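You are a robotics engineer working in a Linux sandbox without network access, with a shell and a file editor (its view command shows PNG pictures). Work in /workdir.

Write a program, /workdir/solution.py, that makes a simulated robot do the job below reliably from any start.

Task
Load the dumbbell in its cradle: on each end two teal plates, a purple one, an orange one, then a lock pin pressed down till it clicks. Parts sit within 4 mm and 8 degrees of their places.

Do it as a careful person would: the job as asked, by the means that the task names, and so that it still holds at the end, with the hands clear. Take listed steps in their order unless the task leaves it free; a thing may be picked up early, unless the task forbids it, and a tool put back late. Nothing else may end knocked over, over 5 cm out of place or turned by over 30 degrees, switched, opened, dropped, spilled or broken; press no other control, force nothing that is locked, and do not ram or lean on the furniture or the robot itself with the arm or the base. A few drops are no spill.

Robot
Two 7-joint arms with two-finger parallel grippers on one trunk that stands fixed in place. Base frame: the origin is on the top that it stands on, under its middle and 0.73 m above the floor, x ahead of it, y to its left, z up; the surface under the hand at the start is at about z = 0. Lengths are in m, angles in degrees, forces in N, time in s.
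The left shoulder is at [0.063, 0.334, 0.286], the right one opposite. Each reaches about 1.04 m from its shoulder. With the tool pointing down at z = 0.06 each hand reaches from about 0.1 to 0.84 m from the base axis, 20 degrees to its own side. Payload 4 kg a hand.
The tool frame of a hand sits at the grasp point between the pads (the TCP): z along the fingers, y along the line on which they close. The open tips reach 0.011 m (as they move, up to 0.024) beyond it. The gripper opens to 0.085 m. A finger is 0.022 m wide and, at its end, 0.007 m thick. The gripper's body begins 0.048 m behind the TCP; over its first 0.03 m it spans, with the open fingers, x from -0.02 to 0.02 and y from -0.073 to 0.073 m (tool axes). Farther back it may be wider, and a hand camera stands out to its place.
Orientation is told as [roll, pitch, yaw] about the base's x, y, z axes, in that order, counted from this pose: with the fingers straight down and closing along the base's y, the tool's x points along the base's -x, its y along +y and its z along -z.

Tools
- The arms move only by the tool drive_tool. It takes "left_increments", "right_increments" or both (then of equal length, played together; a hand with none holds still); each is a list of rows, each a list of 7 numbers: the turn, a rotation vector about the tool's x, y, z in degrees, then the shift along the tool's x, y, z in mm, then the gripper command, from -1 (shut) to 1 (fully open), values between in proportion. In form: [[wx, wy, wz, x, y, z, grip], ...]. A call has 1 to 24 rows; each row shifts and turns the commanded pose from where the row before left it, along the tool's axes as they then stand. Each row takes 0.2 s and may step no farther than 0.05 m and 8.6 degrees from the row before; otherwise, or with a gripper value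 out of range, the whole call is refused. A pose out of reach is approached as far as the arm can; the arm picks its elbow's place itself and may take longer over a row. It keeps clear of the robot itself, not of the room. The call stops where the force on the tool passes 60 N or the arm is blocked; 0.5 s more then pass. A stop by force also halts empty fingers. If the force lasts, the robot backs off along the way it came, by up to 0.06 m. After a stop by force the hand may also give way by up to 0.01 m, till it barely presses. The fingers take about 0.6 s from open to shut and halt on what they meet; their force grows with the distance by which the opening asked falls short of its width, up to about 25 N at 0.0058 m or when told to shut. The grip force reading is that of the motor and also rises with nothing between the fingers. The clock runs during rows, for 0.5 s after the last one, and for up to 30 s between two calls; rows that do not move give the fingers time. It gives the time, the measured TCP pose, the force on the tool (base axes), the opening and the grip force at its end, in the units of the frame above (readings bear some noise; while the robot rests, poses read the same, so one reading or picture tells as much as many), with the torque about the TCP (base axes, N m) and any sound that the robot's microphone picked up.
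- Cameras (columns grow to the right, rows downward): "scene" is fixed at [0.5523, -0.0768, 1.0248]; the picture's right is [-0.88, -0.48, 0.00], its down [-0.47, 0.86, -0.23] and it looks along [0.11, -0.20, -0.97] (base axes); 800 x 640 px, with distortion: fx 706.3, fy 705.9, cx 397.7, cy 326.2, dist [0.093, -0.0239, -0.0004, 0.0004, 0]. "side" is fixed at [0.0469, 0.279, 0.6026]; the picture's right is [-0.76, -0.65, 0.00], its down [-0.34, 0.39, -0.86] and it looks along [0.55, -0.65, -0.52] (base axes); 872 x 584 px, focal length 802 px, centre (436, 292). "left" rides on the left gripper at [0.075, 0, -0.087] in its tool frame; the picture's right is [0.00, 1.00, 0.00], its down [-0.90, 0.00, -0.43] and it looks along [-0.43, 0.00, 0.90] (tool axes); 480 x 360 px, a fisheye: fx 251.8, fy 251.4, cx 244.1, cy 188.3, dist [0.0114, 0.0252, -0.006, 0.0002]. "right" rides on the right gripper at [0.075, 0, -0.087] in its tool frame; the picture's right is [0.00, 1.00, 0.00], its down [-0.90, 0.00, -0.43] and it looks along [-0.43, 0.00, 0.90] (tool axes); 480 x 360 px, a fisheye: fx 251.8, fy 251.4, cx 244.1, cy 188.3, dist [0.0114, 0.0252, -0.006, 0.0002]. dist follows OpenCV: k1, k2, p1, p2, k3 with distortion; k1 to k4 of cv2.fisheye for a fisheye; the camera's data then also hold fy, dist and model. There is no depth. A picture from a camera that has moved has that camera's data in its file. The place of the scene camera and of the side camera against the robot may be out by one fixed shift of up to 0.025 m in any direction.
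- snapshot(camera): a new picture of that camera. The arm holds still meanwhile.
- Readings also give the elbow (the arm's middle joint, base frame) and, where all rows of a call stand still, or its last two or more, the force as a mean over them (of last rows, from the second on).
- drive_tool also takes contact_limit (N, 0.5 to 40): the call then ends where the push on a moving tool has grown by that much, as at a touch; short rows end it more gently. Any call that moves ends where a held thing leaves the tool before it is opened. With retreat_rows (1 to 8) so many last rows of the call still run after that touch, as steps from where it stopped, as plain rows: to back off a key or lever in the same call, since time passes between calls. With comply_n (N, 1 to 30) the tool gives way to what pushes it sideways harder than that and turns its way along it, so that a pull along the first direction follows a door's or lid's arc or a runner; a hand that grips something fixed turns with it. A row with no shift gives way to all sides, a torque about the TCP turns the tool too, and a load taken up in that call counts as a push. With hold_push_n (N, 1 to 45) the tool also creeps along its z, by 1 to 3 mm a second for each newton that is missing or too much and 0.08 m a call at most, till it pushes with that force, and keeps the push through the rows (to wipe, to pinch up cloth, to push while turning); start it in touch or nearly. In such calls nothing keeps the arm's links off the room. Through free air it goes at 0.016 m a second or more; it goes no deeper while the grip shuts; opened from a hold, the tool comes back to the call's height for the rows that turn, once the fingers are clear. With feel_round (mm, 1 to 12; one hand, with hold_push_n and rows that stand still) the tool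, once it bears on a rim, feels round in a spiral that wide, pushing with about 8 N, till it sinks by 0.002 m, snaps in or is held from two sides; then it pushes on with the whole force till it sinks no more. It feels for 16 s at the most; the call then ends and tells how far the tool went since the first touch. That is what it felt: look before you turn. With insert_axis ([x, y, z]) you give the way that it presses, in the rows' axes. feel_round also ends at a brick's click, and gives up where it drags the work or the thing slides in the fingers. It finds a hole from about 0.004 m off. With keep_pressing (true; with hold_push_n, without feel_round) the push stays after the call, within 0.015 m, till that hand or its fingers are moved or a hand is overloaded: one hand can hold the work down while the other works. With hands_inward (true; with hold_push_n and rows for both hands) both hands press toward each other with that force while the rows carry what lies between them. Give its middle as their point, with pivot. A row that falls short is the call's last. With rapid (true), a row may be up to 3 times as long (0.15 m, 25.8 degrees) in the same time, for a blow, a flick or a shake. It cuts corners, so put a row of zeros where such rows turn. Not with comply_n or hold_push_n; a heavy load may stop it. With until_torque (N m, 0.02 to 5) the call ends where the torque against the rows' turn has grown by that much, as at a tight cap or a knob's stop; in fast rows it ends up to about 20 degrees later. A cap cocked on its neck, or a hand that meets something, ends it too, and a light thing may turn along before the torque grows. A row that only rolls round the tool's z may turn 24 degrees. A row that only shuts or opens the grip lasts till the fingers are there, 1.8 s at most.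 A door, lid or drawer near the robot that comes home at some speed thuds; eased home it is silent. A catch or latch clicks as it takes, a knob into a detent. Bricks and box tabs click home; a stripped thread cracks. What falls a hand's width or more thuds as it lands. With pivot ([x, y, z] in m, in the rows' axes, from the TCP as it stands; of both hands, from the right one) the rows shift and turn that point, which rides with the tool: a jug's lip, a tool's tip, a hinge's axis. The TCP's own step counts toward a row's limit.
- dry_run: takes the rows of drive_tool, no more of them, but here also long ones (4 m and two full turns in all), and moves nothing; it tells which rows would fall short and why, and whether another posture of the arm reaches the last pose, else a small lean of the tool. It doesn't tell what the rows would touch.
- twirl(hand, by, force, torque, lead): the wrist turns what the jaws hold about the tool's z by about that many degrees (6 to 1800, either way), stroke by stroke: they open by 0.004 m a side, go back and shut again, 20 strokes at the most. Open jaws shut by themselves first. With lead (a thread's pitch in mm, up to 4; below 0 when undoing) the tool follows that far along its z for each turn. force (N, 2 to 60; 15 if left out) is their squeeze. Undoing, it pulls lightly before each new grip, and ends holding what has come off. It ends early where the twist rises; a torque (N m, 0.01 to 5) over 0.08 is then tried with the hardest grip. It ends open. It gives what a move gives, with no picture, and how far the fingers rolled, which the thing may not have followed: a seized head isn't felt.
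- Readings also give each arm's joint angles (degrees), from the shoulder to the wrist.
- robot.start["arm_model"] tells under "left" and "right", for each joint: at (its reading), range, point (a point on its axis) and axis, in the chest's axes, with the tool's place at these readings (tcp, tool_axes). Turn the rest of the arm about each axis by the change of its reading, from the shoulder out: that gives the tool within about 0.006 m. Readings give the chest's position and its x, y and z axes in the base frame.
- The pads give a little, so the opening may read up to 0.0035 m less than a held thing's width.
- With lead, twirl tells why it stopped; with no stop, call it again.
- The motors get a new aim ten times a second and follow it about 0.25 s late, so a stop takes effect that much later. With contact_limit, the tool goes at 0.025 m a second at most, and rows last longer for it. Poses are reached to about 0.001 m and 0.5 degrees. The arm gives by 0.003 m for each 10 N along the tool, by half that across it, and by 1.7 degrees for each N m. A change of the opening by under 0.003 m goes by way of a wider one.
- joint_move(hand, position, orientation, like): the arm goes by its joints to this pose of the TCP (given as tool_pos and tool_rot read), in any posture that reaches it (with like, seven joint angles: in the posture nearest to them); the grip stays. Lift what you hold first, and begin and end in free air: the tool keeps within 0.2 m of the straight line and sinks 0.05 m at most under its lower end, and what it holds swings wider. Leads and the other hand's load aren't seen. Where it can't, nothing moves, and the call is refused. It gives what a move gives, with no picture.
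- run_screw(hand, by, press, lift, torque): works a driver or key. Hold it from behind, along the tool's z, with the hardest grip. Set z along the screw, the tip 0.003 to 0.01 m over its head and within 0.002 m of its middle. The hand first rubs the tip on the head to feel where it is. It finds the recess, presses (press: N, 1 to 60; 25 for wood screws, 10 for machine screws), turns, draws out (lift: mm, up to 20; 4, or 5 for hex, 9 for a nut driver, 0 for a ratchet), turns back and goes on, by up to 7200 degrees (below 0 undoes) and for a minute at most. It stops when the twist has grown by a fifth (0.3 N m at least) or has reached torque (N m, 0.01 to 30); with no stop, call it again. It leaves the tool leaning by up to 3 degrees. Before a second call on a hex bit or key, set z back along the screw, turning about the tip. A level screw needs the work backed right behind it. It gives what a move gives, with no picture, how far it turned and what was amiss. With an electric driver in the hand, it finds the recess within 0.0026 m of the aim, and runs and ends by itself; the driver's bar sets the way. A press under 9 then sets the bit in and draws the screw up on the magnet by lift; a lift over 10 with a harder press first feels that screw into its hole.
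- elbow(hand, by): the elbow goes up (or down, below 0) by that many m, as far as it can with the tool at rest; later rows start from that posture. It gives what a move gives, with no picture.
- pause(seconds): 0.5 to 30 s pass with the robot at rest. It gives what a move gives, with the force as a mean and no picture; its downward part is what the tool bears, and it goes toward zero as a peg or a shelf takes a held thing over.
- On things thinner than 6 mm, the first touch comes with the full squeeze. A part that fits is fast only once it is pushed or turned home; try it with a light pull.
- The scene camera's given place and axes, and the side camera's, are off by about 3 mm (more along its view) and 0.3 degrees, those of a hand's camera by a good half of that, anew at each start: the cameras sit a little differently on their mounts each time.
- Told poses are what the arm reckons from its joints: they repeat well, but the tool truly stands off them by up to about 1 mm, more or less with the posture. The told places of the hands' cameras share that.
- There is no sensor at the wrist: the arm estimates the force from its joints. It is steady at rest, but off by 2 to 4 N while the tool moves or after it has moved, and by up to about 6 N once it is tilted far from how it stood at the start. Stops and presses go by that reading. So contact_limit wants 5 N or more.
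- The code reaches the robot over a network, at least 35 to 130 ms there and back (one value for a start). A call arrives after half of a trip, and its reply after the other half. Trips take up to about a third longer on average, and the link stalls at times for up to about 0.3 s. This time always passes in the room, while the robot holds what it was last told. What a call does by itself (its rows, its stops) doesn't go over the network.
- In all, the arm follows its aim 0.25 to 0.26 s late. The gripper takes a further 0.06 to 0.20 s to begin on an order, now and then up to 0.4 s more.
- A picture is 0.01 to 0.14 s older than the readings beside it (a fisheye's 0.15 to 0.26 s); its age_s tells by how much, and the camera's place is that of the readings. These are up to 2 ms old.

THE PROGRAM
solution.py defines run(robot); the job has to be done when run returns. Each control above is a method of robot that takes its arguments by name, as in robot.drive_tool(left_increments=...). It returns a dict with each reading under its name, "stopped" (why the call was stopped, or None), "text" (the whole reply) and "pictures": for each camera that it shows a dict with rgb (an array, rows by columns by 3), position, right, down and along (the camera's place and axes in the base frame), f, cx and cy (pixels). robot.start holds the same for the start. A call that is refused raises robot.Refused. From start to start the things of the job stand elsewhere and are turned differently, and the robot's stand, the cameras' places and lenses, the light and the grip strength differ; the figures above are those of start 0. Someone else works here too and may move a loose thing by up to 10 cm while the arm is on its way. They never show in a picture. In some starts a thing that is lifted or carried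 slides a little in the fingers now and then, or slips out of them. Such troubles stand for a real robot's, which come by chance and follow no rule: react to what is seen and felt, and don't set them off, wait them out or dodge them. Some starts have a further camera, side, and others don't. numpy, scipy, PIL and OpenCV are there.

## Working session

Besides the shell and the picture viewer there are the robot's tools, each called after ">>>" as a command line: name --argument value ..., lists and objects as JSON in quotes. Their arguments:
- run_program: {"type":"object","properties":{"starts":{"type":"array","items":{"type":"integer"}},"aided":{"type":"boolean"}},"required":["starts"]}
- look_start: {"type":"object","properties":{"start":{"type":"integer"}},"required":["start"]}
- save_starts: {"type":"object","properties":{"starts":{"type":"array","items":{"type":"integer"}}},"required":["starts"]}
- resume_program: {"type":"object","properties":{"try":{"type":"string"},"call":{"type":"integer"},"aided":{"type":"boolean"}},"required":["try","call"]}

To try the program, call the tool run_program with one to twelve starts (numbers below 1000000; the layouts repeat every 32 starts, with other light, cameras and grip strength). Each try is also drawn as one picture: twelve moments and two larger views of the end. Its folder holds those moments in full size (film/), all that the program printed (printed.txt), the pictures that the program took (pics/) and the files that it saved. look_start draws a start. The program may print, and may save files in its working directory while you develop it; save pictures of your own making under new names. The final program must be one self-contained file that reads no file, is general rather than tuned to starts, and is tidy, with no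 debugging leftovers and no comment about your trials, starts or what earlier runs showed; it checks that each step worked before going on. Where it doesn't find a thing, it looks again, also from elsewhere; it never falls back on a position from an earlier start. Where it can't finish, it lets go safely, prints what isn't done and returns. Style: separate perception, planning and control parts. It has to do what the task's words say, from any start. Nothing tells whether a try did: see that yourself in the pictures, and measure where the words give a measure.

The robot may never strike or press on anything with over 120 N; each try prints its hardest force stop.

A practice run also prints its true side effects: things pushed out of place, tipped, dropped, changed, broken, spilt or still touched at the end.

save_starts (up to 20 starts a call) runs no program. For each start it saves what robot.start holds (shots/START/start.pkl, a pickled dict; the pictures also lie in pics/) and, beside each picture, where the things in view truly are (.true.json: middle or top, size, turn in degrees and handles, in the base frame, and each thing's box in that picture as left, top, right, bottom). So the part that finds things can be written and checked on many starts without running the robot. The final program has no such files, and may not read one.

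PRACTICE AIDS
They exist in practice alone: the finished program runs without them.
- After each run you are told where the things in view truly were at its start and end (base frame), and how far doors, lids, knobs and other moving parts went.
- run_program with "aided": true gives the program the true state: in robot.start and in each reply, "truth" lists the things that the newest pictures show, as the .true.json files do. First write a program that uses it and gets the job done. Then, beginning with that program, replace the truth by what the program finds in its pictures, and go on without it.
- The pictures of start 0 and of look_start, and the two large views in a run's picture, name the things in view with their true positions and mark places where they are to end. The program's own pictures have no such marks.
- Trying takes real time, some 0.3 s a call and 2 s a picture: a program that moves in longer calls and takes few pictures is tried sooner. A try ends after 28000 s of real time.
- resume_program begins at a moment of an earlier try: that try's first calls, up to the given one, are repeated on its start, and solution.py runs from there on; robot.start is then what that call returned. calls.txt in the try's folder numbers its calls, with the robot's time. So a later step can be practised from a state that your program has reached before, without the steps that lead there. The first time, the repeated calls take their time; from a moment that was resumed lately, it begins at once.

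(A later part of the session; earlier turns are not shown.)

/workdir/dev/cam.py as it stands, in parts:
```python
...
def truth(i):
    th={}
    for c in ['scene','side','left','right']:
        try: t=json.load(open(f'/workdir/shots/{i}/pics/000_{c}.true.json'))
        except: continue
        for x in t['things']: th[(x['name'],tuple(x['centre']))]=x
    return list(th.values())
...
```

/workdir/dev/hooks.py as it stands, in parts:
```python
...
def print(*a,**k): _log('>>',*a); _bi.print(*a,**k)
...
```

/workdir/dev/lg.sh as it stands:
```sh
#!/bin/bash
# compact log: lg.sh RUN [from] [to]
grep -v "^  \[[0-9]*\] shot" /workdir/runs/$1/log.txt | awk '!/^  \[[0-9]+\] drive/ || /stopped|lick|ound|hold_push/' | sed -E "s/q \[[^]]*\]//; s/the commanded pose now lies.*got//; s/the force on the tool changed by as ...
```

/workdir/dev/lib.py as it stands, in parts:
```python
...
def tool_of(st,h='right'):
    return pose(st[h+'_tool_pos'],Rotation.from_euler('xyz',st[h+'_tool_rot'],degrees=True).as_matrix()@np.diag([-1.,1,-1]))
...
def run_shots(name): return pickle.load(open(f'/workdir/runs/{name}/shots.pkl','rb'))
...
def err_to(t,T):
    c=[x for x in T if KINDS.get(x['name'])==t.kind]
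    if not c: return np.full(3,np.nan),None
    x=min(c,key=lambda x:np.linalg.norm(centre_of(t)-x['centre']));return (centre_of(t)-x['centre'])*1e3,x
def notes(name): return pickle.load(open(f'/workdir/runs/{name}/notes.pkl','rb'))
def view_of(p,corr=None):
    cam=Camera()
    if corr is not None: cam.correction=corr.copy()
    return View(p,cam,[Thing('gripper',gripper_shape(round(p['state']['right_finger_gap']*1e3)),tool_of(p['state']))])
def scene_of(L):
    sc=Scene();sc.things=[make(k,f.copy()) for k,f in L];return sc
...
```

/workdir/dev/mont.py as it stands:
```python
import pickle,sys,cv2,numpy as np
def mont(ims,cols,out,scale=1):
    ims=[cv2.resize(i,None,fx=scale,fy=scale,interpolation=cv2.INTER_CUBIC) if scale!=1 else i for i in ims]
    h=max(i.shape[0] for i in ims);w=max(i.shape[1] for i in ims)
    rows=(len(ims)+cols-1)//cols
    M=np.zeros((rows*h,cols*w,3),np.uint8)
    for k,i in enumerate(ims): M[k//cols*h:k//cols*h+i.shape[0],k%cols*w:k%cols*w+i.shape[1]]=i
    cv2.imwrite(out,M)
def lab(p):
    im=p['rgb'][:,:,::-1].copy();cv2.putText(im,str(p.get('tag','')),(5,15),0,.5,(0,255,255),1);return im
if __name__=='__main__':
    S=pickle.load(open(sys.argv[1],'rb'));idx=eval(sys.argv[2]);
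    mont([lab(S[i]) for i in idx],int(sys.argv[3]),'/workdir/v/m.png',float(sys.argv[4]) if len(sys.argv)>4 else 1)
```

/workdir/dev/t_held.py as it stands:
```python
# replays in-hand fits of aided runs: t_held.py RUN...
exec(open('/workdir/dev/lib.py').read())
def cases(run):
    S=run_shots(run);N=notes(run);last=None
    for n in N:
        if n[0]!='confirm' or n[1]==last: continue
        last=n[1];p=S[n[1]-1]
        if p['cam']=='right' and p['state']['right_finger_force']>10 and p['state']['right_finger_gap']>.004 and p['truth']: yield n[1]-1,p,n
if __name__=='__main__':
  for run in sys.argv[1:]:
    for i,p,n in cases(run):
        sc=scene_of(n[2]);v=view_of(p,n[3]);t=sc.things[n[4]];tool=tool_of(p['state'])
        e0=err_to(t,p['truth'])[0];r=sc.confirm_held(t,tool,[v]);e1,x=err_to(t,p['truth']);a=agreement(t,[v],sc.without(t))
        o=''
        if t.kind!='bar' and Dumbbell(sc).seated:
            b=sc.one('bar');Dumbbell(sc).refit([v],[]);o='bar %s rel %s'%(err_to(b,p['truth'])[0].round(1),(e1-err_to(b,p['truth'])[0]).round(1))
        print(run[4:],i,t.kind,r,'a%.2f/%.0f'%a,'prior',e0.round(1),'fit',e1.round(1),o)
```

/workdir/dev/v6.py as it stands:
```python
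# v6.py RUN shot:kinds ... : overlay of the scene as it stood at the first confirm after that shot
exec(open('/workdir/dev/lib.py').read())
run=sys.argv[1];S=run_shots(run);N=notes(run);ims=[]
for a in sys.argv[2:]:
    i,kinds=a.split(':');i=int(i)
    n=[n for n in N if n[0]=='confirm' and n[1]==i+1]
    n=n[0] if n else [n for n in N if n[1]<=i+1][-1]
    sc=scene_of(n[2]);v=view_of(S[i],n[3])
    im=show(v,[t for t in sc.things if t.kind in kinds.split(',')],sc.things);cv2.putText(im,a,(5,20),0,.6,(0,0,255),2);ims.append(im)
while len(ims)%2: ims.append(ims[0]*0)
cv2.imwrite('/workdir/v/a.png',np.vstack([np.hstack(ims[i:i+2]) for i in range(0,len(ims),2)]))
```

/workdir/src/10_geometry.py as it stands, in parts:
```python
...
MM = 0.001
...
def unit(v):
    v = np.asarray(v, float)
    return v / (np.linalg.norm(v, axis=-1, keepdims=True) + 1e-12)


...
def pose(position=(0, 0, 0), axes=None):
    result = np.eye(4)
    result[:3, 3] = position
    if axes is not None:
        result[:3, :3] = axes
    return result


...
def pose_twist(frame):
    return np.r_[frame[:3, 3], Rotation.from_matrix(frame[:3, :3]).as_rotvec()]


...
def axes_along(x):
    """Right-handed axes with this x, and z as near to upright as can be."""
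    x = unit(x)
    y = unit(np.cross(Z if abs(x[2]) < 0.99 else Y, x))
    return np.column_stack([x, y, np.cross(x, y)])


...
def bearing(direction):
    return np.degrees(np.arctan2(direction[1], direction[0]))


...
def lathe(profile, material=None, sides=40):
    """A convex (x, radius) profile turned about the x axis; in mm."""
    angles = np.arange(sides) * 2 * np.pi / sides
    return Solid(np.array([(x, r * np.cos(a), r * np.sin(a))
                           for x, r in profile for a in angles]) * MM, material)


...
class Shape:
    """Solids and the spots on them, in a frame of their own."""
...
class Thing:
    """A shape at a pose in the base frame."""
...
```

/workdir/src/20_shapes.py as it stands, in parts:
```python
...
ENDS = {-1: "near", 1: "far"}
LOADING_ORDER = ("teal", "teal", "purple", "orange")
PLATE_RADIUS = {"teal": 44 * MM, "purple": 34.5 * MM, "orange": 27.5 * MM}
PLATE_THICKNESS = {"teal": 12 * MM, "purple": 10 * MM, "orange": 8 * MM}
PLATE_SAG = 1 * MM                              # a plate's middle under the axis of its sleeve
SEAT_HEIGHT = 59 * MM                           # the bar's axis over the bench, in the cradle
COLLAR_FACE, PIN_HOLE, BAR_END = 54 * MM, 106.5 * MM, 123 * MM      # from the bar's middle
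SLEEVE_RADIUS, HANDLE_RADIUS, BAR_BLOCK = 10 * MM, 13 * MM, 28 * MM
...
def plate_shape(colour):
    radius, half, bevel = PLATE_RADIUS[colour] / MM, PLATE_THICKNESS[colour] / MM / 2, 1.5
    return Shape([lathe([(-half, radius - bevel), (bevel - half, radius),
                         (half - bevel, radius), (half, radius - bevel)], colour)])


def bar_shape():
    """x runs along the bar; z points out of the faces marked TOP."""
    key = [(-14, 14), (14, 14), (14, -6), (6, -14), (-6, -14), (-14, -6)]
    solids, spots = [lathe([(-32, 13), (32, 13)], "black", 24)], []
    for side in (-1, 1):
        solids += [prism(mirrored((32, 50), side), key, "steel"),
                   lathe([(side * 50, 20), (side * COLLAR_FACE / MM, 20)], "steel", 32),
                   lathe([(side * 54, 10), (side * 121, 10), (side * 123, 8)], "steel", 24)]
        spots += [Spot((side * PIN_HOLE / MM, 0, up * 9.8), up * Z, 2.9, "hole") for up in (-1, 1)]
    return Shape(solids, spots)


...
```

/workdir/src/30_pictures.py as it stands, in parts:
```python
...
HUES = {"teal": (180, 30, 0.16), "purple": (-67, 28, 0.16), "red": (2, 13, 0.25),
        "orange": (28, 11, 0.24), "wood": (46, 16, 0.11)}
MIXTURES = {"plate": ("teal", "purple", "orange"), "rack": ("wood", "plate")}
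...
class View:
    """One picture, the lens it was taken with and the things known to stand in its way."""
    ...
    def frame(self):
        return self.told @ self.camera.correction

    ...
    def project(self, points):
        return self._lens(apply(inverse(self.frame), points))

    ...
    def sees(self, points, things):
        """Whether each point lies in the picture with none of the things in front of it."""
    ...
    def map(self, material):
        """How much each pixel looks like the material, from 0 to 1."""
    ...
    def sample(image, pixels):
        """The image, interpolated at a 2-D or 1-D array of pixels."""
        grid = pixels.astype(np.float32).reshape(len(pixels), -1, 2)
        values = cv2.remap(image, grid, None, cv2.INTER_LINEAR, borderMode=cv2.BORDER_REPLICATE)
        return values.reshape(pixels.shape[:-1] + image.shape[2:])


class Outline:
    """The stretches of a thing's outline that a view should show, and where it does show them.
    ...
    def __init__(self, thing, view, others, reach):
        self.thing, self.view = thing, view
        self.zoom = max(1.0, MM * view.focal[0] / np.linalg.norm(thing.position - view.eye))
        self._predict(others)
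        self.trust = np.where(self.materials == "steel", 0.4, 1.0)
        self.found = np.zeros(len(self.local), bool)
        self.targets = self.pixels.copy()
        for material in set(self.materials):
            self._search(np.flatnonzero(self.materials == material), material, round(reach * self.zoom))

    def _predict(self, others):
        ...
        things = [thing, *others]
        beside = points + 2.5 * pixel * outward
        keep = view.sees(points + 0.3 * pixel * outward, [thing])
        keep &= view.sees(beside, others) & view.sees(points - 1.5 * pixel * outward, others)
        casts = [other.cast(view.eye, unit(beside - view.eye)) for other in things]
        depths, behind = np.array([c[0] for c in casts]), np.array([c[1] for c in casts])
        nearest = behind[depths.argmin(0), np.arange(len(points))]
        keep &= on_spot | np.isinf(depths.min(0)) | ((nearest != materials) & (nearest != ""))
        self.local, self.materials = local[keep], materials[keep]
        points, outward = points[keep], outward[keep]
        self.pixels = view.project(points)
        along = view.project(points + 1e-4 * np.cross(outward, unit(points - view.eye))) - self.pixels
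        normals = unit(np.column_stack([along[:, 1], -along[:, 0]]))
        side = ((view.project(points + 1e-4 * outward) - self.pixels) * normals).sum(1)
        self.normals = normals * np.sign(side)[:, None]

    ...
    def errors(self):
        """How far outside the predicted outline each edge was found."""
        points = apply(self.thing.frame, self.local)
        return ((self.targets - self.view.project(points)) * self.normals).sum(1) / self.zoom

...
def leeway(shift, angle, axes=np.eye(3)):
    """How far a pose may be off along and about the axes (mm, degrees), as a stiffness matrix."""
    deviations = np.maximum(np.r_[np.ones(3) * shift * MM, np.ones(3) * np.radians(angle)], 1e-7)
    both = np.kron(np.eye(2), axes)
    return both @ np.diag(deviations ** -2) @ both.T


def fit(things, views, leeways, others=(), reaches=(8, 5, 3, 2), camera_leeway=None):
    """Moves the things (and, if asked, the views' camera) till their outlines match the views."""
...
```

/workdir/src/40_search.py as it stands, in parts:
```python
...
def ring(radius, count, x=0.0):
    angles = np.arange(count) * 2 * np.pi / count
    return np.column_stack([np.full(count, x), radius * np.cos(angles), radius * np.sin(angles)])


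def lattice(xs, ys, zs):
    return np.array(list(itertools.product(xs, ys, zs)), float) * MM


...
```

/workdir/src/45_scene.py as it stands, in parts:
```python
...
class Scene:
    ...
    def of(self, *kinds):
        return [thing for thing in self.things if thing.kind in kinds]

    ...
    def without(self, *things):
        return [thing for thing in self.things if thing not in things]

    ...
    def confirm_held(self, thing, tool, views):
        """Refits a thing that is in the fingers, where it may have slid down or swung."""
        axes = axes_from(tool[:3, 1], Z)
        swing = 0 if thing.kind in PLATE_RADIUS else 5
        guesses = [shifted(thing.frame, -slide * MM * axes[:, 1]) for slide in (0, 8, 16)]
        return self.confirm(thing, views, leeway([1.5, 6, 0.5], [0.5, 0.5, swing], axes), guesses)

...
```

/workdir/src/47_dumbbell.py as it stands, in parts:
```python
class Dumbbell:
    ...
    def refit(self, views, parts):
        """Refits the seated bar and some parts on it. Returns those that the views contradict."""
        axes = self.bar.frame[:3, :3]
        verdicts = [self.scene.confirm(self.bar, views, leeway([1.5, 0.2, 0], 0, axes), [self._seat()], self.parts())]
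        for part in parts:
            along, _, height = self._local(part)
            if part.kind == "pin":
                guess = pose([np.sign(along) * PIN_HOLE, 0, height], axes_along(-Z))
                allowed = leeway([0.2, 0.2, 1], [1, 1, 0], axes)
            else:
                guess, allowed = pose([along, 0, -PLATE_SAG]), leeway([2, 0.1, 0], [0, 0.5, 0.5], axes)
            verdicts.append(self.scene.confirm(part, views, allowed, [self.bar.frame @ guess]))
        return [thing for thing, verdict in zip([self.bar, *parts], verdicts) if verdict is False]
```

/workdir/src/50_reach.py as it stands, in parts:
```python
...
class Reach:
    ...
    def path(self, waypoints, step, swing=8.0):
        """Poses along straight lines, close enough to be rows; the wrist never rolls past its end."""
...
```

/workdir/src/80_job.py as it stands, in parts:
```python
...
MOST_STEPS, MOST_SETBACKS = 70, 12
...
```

View /workdir/v/a.png

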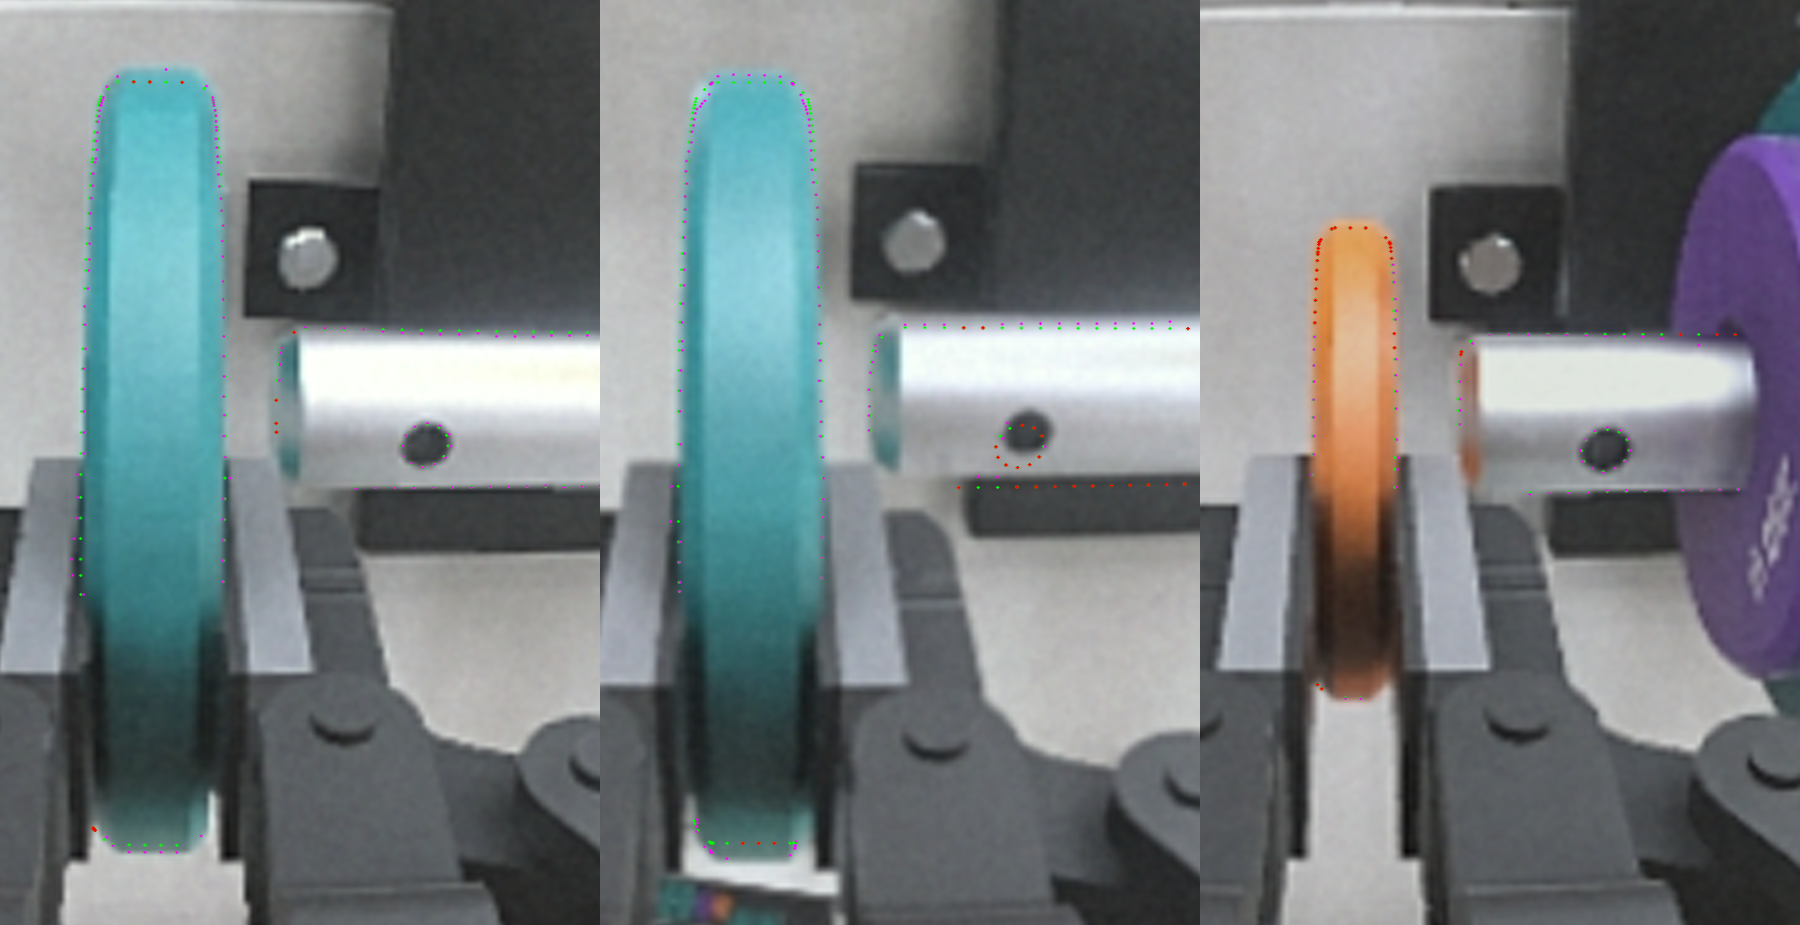

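```bash
cd /workdir && cat > dev/t_shape.py <<'E'
import sys;A=sys.argv[1:];sys.argv=sys.argv[:1]
exec(open('/workdir/dev/t_held.py').read())
C={k:[] for k in PLATE_RADIUS}
for run in A:
    for i,p,n in cases(run):
        sc=scene_of(n[2]);t=sc.things[n[4]]
        if t.kind in C:
            v=view_of(p,n[3]);sc.confirm_held(t,tool_of(p['state']),[v]);x=err_to(t,p['truth'])[1]
            t.frame=pose(x['centre'],t.frame[:3,:3]);C[t.kind].append((t,v,sc.without(t),run))
for k in C:
  for bevel in (1.5,2.2):
    R=PLATE_RADIUS[k]/MM+.7;h=PLATE_THICKNESS[k]/MM/2
    sh=Shape([lathe([(-h,R-bevel),(bevel-h,R),(h-bevel,R),(h,R-bevel)],k,96)]);out=[]
    for t,v,o,run in C[k]:
        t=Thing(k,sh,t.frame.copy());fit([t],[v],[leeway([0,3,3],0,axes_along(t.position-v.eye))],o,(5,3,3))
        O=Outline(t,v,o,3);e=O.errors();rad=np.abs(O.normals[:,1])>.9;ax=np.abs(O.normals[:,0])>.99
        up=O.normals[:,1]<0;f=O.found
        m=lambda s:np.median(e[s&f]) if (s&f).any() else np.nan
        out.append(((m(rad&up)+m(rad&~up))/2,m(ax)))
    print(k,'R',R,'bevel',bevel,'n',len(out),'radial,axial excess mm',np.nanmean(out,0).round(2),np.nanstd(out,0).round(2))
# colours
def hc(v,px):
    r,g,b=View.sample(cv2.GaussianBlur(v.rgb,(0,0),.6),px[:,None]).reshape(-1,3).T;T=r+g+b+.05;a,b=(r-g)/T,(g-b)/T;return np.degrees(np.arctan2(b,a)),np.hypot(a,b),T/3
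for t,v,o,run in C['orange'][:3]:
    c=v.project(t.position);px=np.array([[c[0],c[1]+d] for d in range(-46,20,6)]);print(np.round(hc(v,px),2))
E
python3 dev/t_shape.py 011_start11 011_start22 2>&1 | grep -v Warn
```

```text
  print(k,'R',R,'bevel',bevel,'n',len(out),'radial,axial excess mm',np.nanmean(out,0).round(2),np.nanstd(out,0).round(2))
  var = nanvar(a, axis=axis, dtype=dtype, out=out, ddof=ddof,
teal R 44.7 bevel 1.5 n 18 radial,axial excess mm [-0.22 -0.34] [0.18 0.05]
teal R 44.7 bevel 2.2 n 18 radial,axial excess mm [-0.17 -0.3 ] [0.13 0.04]
purple R 35.2 bevel 1.5 n 2 radial,axial excess mm [-0.48 -0.13] [0.07 0.05]
purple R 35.2 bevel 2.2 n 2 radial,axial excess mm [-0.47 -0.08] [0.05 0.04]
orange R 28.2 bevel 1.5 n 4 radial,axial excess mm [-0.81 -0.04] [0.   0.05]
orange R 28.2 bevel 2.2 n 4 radial,axial excess mm [ nan 0.01] [ nan 0.04]
[[40.31 44.23 43.85 44.31 41.89 36.91 36.3  32.96 32.46 31.51 29.45]
 [ 0.18  0.2   0.15  0.1   0.09  0.11  0.14  0.18  0.21  0.23  0.23]
 [ 0.85  0.86  0.93  1.    1.02  0.98  0.92  0.86  0.76  0.65  0.5 ]]
[[45.62 48.46 45.49 44.96 43.89 41.65 37.02 32.63 33.02 32.02 29.68]
 [ 0.16  0.18  0.15  0.11  0.09  0.11  0.14  0.18  0.22  0.24  0.22]
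 [ 0.88  0.87  0.91  0.97  1.    0.97  0.91  0.84  0.76  0.62  0.49]]
[[42.75 44.15 41.78 38.6  35.83 33.88 35.34 36.39 34.73 32.37 28.79]
 [ 0.17  0.21  0.17  0.13  0.11  0.13  0.16  0.19  0.23  0.25  0.23]
 [ 0.89  0.87  0.9   0.97  1.    0.95  0.89  0.84  0.75  0.63  0.46]]
```

```bash
cd /workdir && python3 - <<'E'
import sys;sys.path.insert(0,'dev')
from cam import truth
import collections
D=collections.defaultdict(collections.Counter)
for s in range(32):
    for t in truth(s):
        if any(k in t['name'] for k in('weight','dumbbell bar','lock pin','rack','bar rest')): D[t['name']][str(t.get('size'))+' z%s'%t['centre'][2]]+=1
for k,v in D.items(): print(k,v.most_common(4))
print(truth(0)[0])
E
grep -A1 "feel short" runs/011_start*/log.txt | grep -o "gap [0-9.]* 2[0-9]" | sort | uniq -c
```

```text
dumbbell bar [('[0.246, 0.04, 0.04] z0.032', 21), ('[0.246, 0.04, 0.04] z0.02', 5), ('[0.246, 0.04, 0.04] z0.031', 3), ('[0.246, 0.04, 0.04] z0.021', 1)]
large weight plate [('[0.088, 0.088, 0.012] z0.054', 128)]
medium weight plate [('[0.069, 0.069, 0.01] z0.044', 64)]
small weight plate [('[0.055, 0.055, 0.008] z0.037', 64)]
lock pin [('[0.018, 0.018, 0.042] z0.021', 57), ('[0.018, 0.018, 0.042] z0.009', 4), ('[0.018, 0.018, 0.042] z0.019', 3)]
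bar rest [('[0.11, 0.06, 0.037] z0.019', 31)]
plate rack [('[0.22, 0.06, 0.038] z0.019', 44)]
{'name': 'dumbbell bar', 'centre': [0.557, -0.305, 0.032], 'size': [0.246, 0.04, 0.04], 'yaw': 178.0, 'tilt': 0, 'foot_top_z': [0.012, 0.052], 'box': [334, 142, 365, 232]}
     10 gap 11.5 25
      4 gap 11.5 26
      3 gap 11.6 26
      1 gap 11.6 27
      1 gap 18.0 26
      1 gap 24.1 27
      1 gap 26.3 25
      1 gap 26.6 26
      1 gap 26.7 26
      1 gap 8.1 26
      2 gap 8.4 26
      1 gap 8.4 27
      2 gap 9.9 26
```

```bash
cd /workdir && cat > dev/t_hole.py <<'E'
exec(open('/workdir/dev/lib.py').read())
for run in sys.argv[1:]:
    S=run_shots(run);N=notes(run);corr=N[-1][3];print('corr',(pose_twist(corr)*[1e3,1e3,1e3,57.3,57.3,57.3]).round(2));R={}
    for i,p in enumerate(S[:110]):
        if p['cam']!='right': continue
        b=[t for t in p['truth'] if t['name']=='dumbbell bar']
        if not b or b[0]['centre'][2]!=.059 or b[0]['tilt']: continue
        v=view_of(p,corr);c=np.array(b[0]['centre']);sc=scene_of([n for n in N if n[1]<=i+1][-1][2])
        for e in ENDS:
            h=c+[e*PIN_HOLE,0,.0098]
            if not v.sees(h[None],[*v.blockers,*sc.of(*PLATE_RADIUS)])[0] or unit(v.eye-h)[2]<.7: continue
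            g=lattice(np.arange(-4,4.1,.2),np.arange(-4,4.1,.2),[0])+h
            L=lambda P:View.sample(v.map('light'),v.project(P))
            sc_=L(g[:,None]+np.roll(ring(3.8*MM,12),-1,1)).mean(1)-L(g[:,None]+np.roll(ring(2*MM,12),-1,1)).mean(1)
            if sc_.max()<.4: continue
            w=np.maximum(sc_-.8*sc_.max(),0);d=(w@g/w.sum()-c)*1e3;t=tool_of(p['state'])
            R.setdefault((e,int(round(bearing(-t[:3,0])/90))%4*90,np.linalg.norm(v.eye-h)<.2),[]).append(d[:2])
    for k in sorted(R): print(k,len(R[k]),np.mean(R[k],0).round(1),np.std(R[k],0).round(1))
E
python3 dev/t_hole.py 011_start11 011_start22
```

```text
corr [ 0.81  2.43 -0.24 -0.22 -0.   -0.2 ]
(-1, 90, np.False_) 12 [-105.3   -0.4] [0.2 0.2]
(-1, 180, np.False_) 6 [-105.3   -0.6] [0.2 0.2]
(-1, 180, np.True_) 3 [-105.1   -1.1] [0.2 0.4]
(-1, 270, np.False_) 9 [-105.1   -0.5] [0.3 0.2]
(-1, 270, np.True_) 9 [-104.4   -0.3] [0.3 0.2]
(1, 90, np.False_) 15 [105.6  -0.4] [0.2 0.2]
(1, 180, np.False_) 7 [106.  -1.] [0.2 0.2]
(1, 180, np.True_) 3 [105.9  -0.8] [0.1 0.1]
(1, 270, np.False_) 5 [106.1  -0.7] [0.2 0.1]
(1, 270, np.True_) 5 [106.4  -0.3] [0.2 0.1]
corr [ 1.54 -0.41  1.5  -0.13 -0.03 -0.02]
(-1, 90, np.False_) 11 [-105.2   -0.3] [0.2 0.2]
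(-1, 180, np.False_) 6 [-105.4   -0.6] [0.1 0.3]
(-1, 180, np.True_) 2 [-105.6   -0.6] [0.2 0.1]
(-1, 270, np.False_) 4 [-105.1   -0.9] [0.3 0.3]
(-1, 270, np.True_) 13 [-104.9   -0.7] [0.2 0.3]
(1, 90, np.False_) 15 [ 1.055e+02 -1.000e-01] [0.3 0.2]
(1, 180, np.False_) 7 [105.8  -0.9] [0.1 0.1]
(1, 180, np.True_) 2 [105.5  -0.5] [0.4 0.2]
(1, 270, np.False_) 6 [105.8  -0.6] [0.3 0.2]
(1, 270, np.True_) 4 [105.8  -0.5] [0.2 0.2]
```

```bash
cd /workdir && python3 - <<'E'
p='/workdir/src/20_shapes.py'; s=open(p).read()
s=s.replace('{"teal": 44 * MM, "purple": 34.5 * MM, "orange": 27.5 * MM}','{"teal": 44.2 * MM, "purple": 34.6 * MM, "orange": 27.6 * MM}')
s=s.replace('{"teal": 12 * MM, "purple": 10 * MM, "orange": 8 * MM}','{"teal": 11.5 * MM, "purple": 9.9 * MM, "orange": 8.2 * MM}')
s=s.replace("106.5 * MM","105.5 * MM")
s=s.replace('''    radius, half, bevel = PLATE_RADIUS[colour] / MM, PLATE_THICKNESS[colour] / MM / 2, 1.5
''','''    radius, half, bevel = PLATE_RADIUS[colour] / MM, PLATE_THICKNESS[colour] / MM / 2, 2
''')
s=s.replace("(side * 121, 10), (side * 123, 8)","(side * 120, 10), (side * 122.5, 7.5)")
open(p,'w').write(s)
p='/workdir/src/30_pictures.py'; s=open(p).read()
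s=s.replace('''"orange": (28, 11, 0.24), "wood": (46, 16, 0.11)}''','''"orange": (28, 11, 0.24), "wood": (46, 16, 0.11), "warm": (35, 22, 0.18)}''')
s=s.replace('''        self.trust = np.where(self.materials == "steel", 0.4, 1.0)
''','''        self.trust = np.select([self.materials == "steel", self.materials == "hole"], [0.4, 2.0], 1.0)
''')
s=s.replace('''        self.local, self.materials = local[keep], materials[keep]
''','''        # Its highlights are like wood, so orange needs its narrow range of hues only in front of wood.
        materials = np.where((materials == "orange") & ~np.isin(nearest, ("wood", "red")), "warm", materials)
        self.local, self.materials = local[keep], materials[keep]
''')
open(p,'w').write(s)
E
python3 dev/t_held.py 011_start11 011_start22
```

```text
start11 8 pin True a0.80/35 prior [ 0.5 -0.4 -0.9] fit [-0.3 -1.3 -1.9] 
start11 11 bar True a0.83/128 prior [ 0.1 -0.1 -0.4] fit [-0.  -0.6  1.1] 
start11 15 teal True a0.98/96 prior [-0.4 -1.5 -0.7] fit [ 0.1 -0.5  0.4] bar [ 1.2 -0.6  0. ] rel [-1.1  0.1  0.4]
start11 25 teal True a1.00/96 prior [ 0.4 -1.2 -0.6] fit [ 1.  -0.7 -0.4] bar [ 0.6 -1.   0. ] rel [ 0.3  0.2 -0.4]
start11 35 teal True a0.99/105 prior [-0.4 -1.5 -2. ] fit [0.2 0.7 0.8] bar [ 1.  -0.5  0. ] rel [-0.8  1.2  0.8]
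start11 41 teal True a0.98/112 prior [ 0.6 -0.4 -0.7] fit [1.3 0.2 0.2] bar [ 0.8 -1.   0. ] rel [0.6 1.3 0.2]
start11 51 purple True a1.00/78 prior [-0.1 -0.1  0. ] fit [ 0.9 -0.1  0.7] bar [ 1.3 -0.6  0. ] rel [-0.4  0.5  0.7]
start11 55 purple True a0.96/75 prior [-0.7 -1.   0.3] fit [ 0.3 -0.4 -0.4] bar [ 0.8 -1.   0. ] rel [-0.5  0.5 -0.4]
start11 59 orange True a1.00/53 prior [-0.3 -0.6 -0.8] fit [ 0.5 -0.1  0.1] bar [ 1.3 -0.5  0. ] rel [-0.8  0.4  0.1]
start11 67 orange True a1.00/58 prior [ 0.5 -0.5 -0.3] fit [1.2 0.1 0.3] bar [ 0.9 -1.2  0. ] rel [0.3 1.2 0.3]
start11 75 orange True a1.00/57 prior [-0.2  0.8 -1.4] fit [0.5 0.1 0.6] bar [ 1.  -1.4  0. ] rel [-0.4  1.5  0.6]
start11 83 orange True a1.00/52 prior [-0.1 -0.4 -1. ] fit [ 0.5 -0.9 -2.1] bar [ 1.1 -1.4  0. ] rel [-0.6  0.6 -2.1]
start22 8 bar True a0.80/126 prior [-1.2  0.  -0.8] fit [-0.2 -0.6  0.9] 
start22 12 teal True a1.00/102 prior [ 0.1  0.  -1. ] fit [ 0.6 -0.2  0.8] bar [ 0.8 -0.2  0. ] rel [-0.2  0.   0.8]
start22 20 teal True a0.99/98 prior [ 0.4 -0.  -1.1] fit [0.4 0.2 0.3] bar [ 0.5 -2.   0. ] rel [-0.1  2.1  0.3]
start22 28 bar True a0.78/129 prior [-0.4  0.3 -0. ] fit [-0.4 -0.3  0.3] 
start22 32 teal True a1.00/97 prior [ 0.2 -1.5 -0.2] fit [ 0.4 -0.2  1.1] bar [ 0.6 -0.3  0. ] rel [-0.3  0.1  1.1]
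start22 40 teal True a0.99/105 prior [0.6 0.5 1.3] fit [ 0.9 -0.6  1.2] bar [ 0.7 -2.   0. ] rel [0.2 1.5 1.2]
start22 48 teal True a0.99/98 prior [ 0.3 -2.1  2.6] fit [ 0.5 -0.5  0.8] bar [ 0.4 -2.7  0. ] rel [0.  2.2 0.8]
start22 56 teal True a0.99/95 prior [-0.  -1.5  3.1] fit [ 0.2 -0.3  0.8] bar [ 0.2 -2.3  0. ] rel [-0.   2.   0.8]
start22 64 teal True a0.99/92 prior [-0.   0.4  2.7] fit [0.1 0.2 1.3] bar [ 0.7 -2.   0. ] rel [-0.6  2.2  1.3]
start22 72 teal True a1.00/100 prior [ 0.6  0.3 -1.1] fit [ 0.9 -0.2  0.3] bar [ 0.3 -2.5  0. ] rel [0.6 2.4 0.3]
start22 80 teal True a1.00/97 prior [ 0.4 -1.9 -0.1] fit [ 0.5 -0.3  0.8] bar [ 0.3 -2.7  0. ] rel [0.1 2.3 0.8]
start22 88 teal True a1.00/100 prior [-0.1 -0.3 -0.8] fit [ 0.1 -0.3  0.7] bar [ 0.9 -2.1  0. ] rel [-0.8  1.8  0.7]
start22 92 teal True a1.00/97 prior [ 0.5 -0.4 -0.2] fit [ 0.6 -0.2  0.8] bar [ 0.1 -0.8 -0. ] rel [0.5 0.6 0.8]
start22 93 teal True a1.00/97 prior [-0.  -2.  -5.4] fit [ 0.1 -0.3  0.8] bar [ 0.4 -0.7 -0. ] rel [-0.2  0.4  0.8]
start22 97 teal True a0.95/95 prior [ 0.7 -0.8 -0.9] fit [ 0.8 -0.7 -0.1] bar [ 0.2 -0.6 -0. ] rel [ 0.6 -0.2 -0.1]
start22 101 teal True a1.00/96 prior [-0.6 -0.6 -0.3] fit [-0.3 -0.6  0.9] bar [ 0.2 -0.7 -0. ] rel [-0.5  0.1  0.9]
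```

```bash
cd /workdir && sed -i 's/leeway(\[1.5, 0.2, 0\], 0, axes)/leeway([1.5, 0.4, 0], 0, axes)/' src/47_dumbbell.py && sed -i 's/"teal": 44.2 \* MM/"teal": 44.3 * MM/' src/20_shapes.py && echo "MOST_SETBACKS=4" >> dev/trace.py && python3 dev/build.py --dev
```

```text
2193 lines
```

>>> run_program --starts '[11,22,0]' --aided true

```text
start 11: the program ran to its end; ended at 581 s after 341 calls; force stops 0; side effects: none; picture: runs/012_start11/film.png
truly, at the start (base frame, m): dumbbell bar middle [0.574, -0.353, 0.032], turned 177.0 degrees; large weight plate middle [0.328, -0.251, 0.054], turned -99.0 degrees; large weight plate middle [0.417, -0.266, 0.054], turned -99.0 degrees; medium weight plate middle [0.373, -0.259, 0.044], turned -99.0 degrees; small weight plate middle [0.284, -0.244, 0.037], turned -99.0 degrees; large weight plate middle [0.713, -0.249, 0.054], turned -95.0 degrees; large weight plate middle [0.848, -0.262, 0.054], turned -95.0 degrees; medium weight plate middle [0.758, -0.253, 0.044], turned -95.0 degrees; small weight plate middle [0.803, -0.257, 0.037], turned -95.0 degrees; lock pin middle [0.528, -0.258, 0.021], turned 99.0 degrees; lock pin middle [0.722, -0.426, 0.021], turned 75.0 degrees; dumbbell leaflet middle [0.53, -0.741, 0.133], turned -173.0 degrees; bar rest middle [0.574, -0.353, 0.019], turned 177.0 degrees; plate rack middle [0.373, -0.259, 0.019], turned 171.0 degrees
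truly, at the end (base frame, m): dumbbell bar middle [0.592, -0.465, 0.059], turned 180.0 degrees; large weight plate middle [0.663, -0.465, 0.058], turned -90.0 degrees; large weight plate middle [0.532, -0.465, 0.058], turned -90.0 degrees; medium weight plate middle [0.51, -0.465, 0.058], turned -90.0 degrees; small weight plate middle [0.5, -0.465, 0.058], turned -88.0 degrees; large weight plate middle [0.652, -0.465, 0.058], turned -90.0 degrees; large weight plate middle [0.521, -0.465, 0.058], turned -90.0 degrees; medium weight plate middle [0.674, -0.465, 0.058], turned -90.0 degrees; small weight plate middle [0.683, -0.465, 0.058], turned -90.0 degrees; lock pin middle [0.486, -0.465, 0.064], turned 25.0 degrees; lock pin middle [0.698, -0.465, 0.064], turned -29.0 degrees; plate rack middle [0.373, -0.259, 0.019], turned 171.0 degrees; bar rest middle [0.574, -0.353, 0.019], turned 177.0 degrees
The dumbbell is loaded and locked.
real 676 s, cpu 30 s

start 22: the program ran to its end; ended at 689 s after 415 calls; force stops 0; side effects: none; picture: runs/012_start22/film.png
truly, at the start (base frame, m): dumbbell bar middle [0.581, -0.309, 0.032], turned 177.0 degrees; large weight plate middle [0.299, -0.221, 0.054], turned -85.0 degrees; large weight plate middle [0.389, -0.213, 0.054], turned -85.0 degrees; medium weight plate middle [0.344, -0.217, 0.044], turned -85.0 degrees; small weight plate middle [0.255, -0.225, 0.037], turned -85.0 degrees; large weight plate middle [0.674, -0.219, 0.054], turned -91.0 degrees; large weight plate middle [0.809, -0.221, 0.054], turned -91.0 degrees; medium weight plate middle [0.719, -0.22, 0.044], turned -91.0 degrees; small weight plate middle [0.764, -0.221, 0.037], turned -91.0 degrees;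 lock pin middle [0.391, -0.323, 0.021], turned 144.0 degrees; lock pin middle [0.749, -0.284, 0.021], turned 19.0 degrees; dumbbell leaflet middle [0.483, -0.659, 0.133], turned 168.0 degrees; bar rest middle [0.581, -0.309, 0.019], turned 177.0 degrees; plate rack middle [0.344, -0.217, 0.019], turned -175.0 degrees
truly, at the end (base frame, m): dumbbell bar middle [0.54, -0.415, 0.059], turned 180.0 degrees; large weight plate middle [0.611, -0.415, 0.058], turned -90.0 degrees; large weight plate middle [0.48, -0.415, 0.058], turned -90.0 degrees; medium weight plate middle [0.458, -0.415, 0.058], turned -90.0 degrees; small weight plate middle [0.449, -0.415, 0.058], turned -90.0 degrees; large weight plate middle [0.6, -0.415, 0.058], turned -90.0 degrees; large weight plate middle [0.469, -0.415, 0.058], turned -90.0 degrees; medium weight plate middle [0.622, -0.415, 0.058], turned -90.0 degrees; small weight plate middle [0.631, -0.415, 0.058], turned -90.0 degrees; lock pin middle [0.767, -0.586, 0.009], turned -81.0 degrees; lock pin middle [0.749, -0.284, 0.021], turned 19.0 degrees; plate rack middle [0.344, -0.217, 0.019], turned -175.0 degrees; dumbbell leaflet middle [0.483, -0.659, 0.133], turned 168.0 degrees; bar rest middle [0.581, -0.31, 0.019], turned 177.0 degrees
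Setback: the right arm was stopped: stopped in row 7 (right hand): the held thing left the tool; the commanded pose is now the measured one.
Setback: the pin is not where it should be.
Setback: not found: pin.
Setback: not found: pin.
Not done: not found: pin.
real 785 s, cpu 52 s

start 0: the program ran to its end; ended at 681 s after 409 calls; force stops 0; side effects: none; picture: runs/012_start0/film.png
truly, at the start (base frame, m): dumbbell bar middle [0.557, -0.305, 0.032], turned 178.0 degrees; large weight plate middle [0.317, -0.225, 0.054], turned -88.0 degrees; large weight plate middle [0.407, -0.222, 0.054], turned -88.0 degrees; medium weight plate middle [0.362, -0.224, 0.044], turned -88.0 degrees; small weight plate middle [0.272, -0.227, 0.037], turned -88.0 degrees; large weight plate middle [0.69, -0.207, 0.054], turned -94.0 degrees; large weight plate middle [0.825, -0.216, 0.054], turned -94.0 degrees; medium weight plate middle [0.735, -0.21, 0.044], turned -94.0 degrees; small weight plate middle [0.78, -0.213, 0.037], turned -94.0 degrees; lock pin middle [0.47, -0.407, 0.021], turned -102.0 degrees; lock pin middle [0.621, -0.384, 0.021], turned -18.0 degrees; dumbbell leaflet middle [0.463, -0.589, 0.133], turned 169.0 degrees; bar rest middle [0.557, -0.305, 0.019], turned 178.0 degrees; plate rack middle [0.362, -0.224, 0.019], turned -178.0 degrees
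truly, at the end (base frame, m): dumbbell bar middle [0.542, -0.415, 0.059], turned -180.0 degrees; large weight plate middle [0.471, -0.415, 0.058], turned -90.0 degrees; large weight plate middle [0.482, -0.415, 0.058], turned -90.0 degrees; medium weight plate middle [0.46, -0.415, 0.058], turned -90.0 degrees; small weight plate middle [0.633, -0.415, 0.058], turned -90.0 degrees; large weight plate middle [0.602, -0.415, 0.058], turned -90.0 degrees; large weight plate middle [0.613, -0.415, 0.058], turned -90.0 degrees; medium weight plate middle [0.624, -0.415, 0.058], turned -90.0 degrees; small weight plate middle [0.451, -0.415, 0.058], turned -90.0 degrees; lock pin middle [0.647, -0.415, 0.064], turned 151.0 degrees; lock pin middle [0.436, -0.415, 0.064], turned -50.0 degrees; plate rack middle [0.363, -0.224, 0.019], turned -178.0 degrees; dumbbell leaflet middle [0.463, -0.589, 0.133], turned 169.0 degrees; bar rest middle [0.557, -0.306, 0.019], turned 178.0 degrees
The dumbbell is loaded and locked.
real 806 s, cpu 38 s
```

```bash
cd /workdir && ls && wc -l src/*.py && ls runs | tail -20
```

```text
dev
pics
runs
shots
solution.py
src
start0
v
    11 src/00_head.py
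   250 src/10_geometry.py
   143 src/20_shapes.py
   273 src/30_pictures.py
   169 src/40_search.py
   254 src/45_scene.py
    75 src/47_dumbbell.py
    91 src/50_reach.py
   131 src/52_grasps.py
   199 src/54_planner.py
   159 src/56_agenda.py
   106 src/60_arm.py
   169 src/70_skills.py
    95 src/80_job.py
  2125 total
008_start3
008_start31
008_start5
008_start8
008_start9
009_start14
009_start15
009_start19
009_start23
009_start31
009_start4
009_start8
009_start9
010_start11
010_start22
011_start11
011_start22
012_start0
012_start11
012_start22
```

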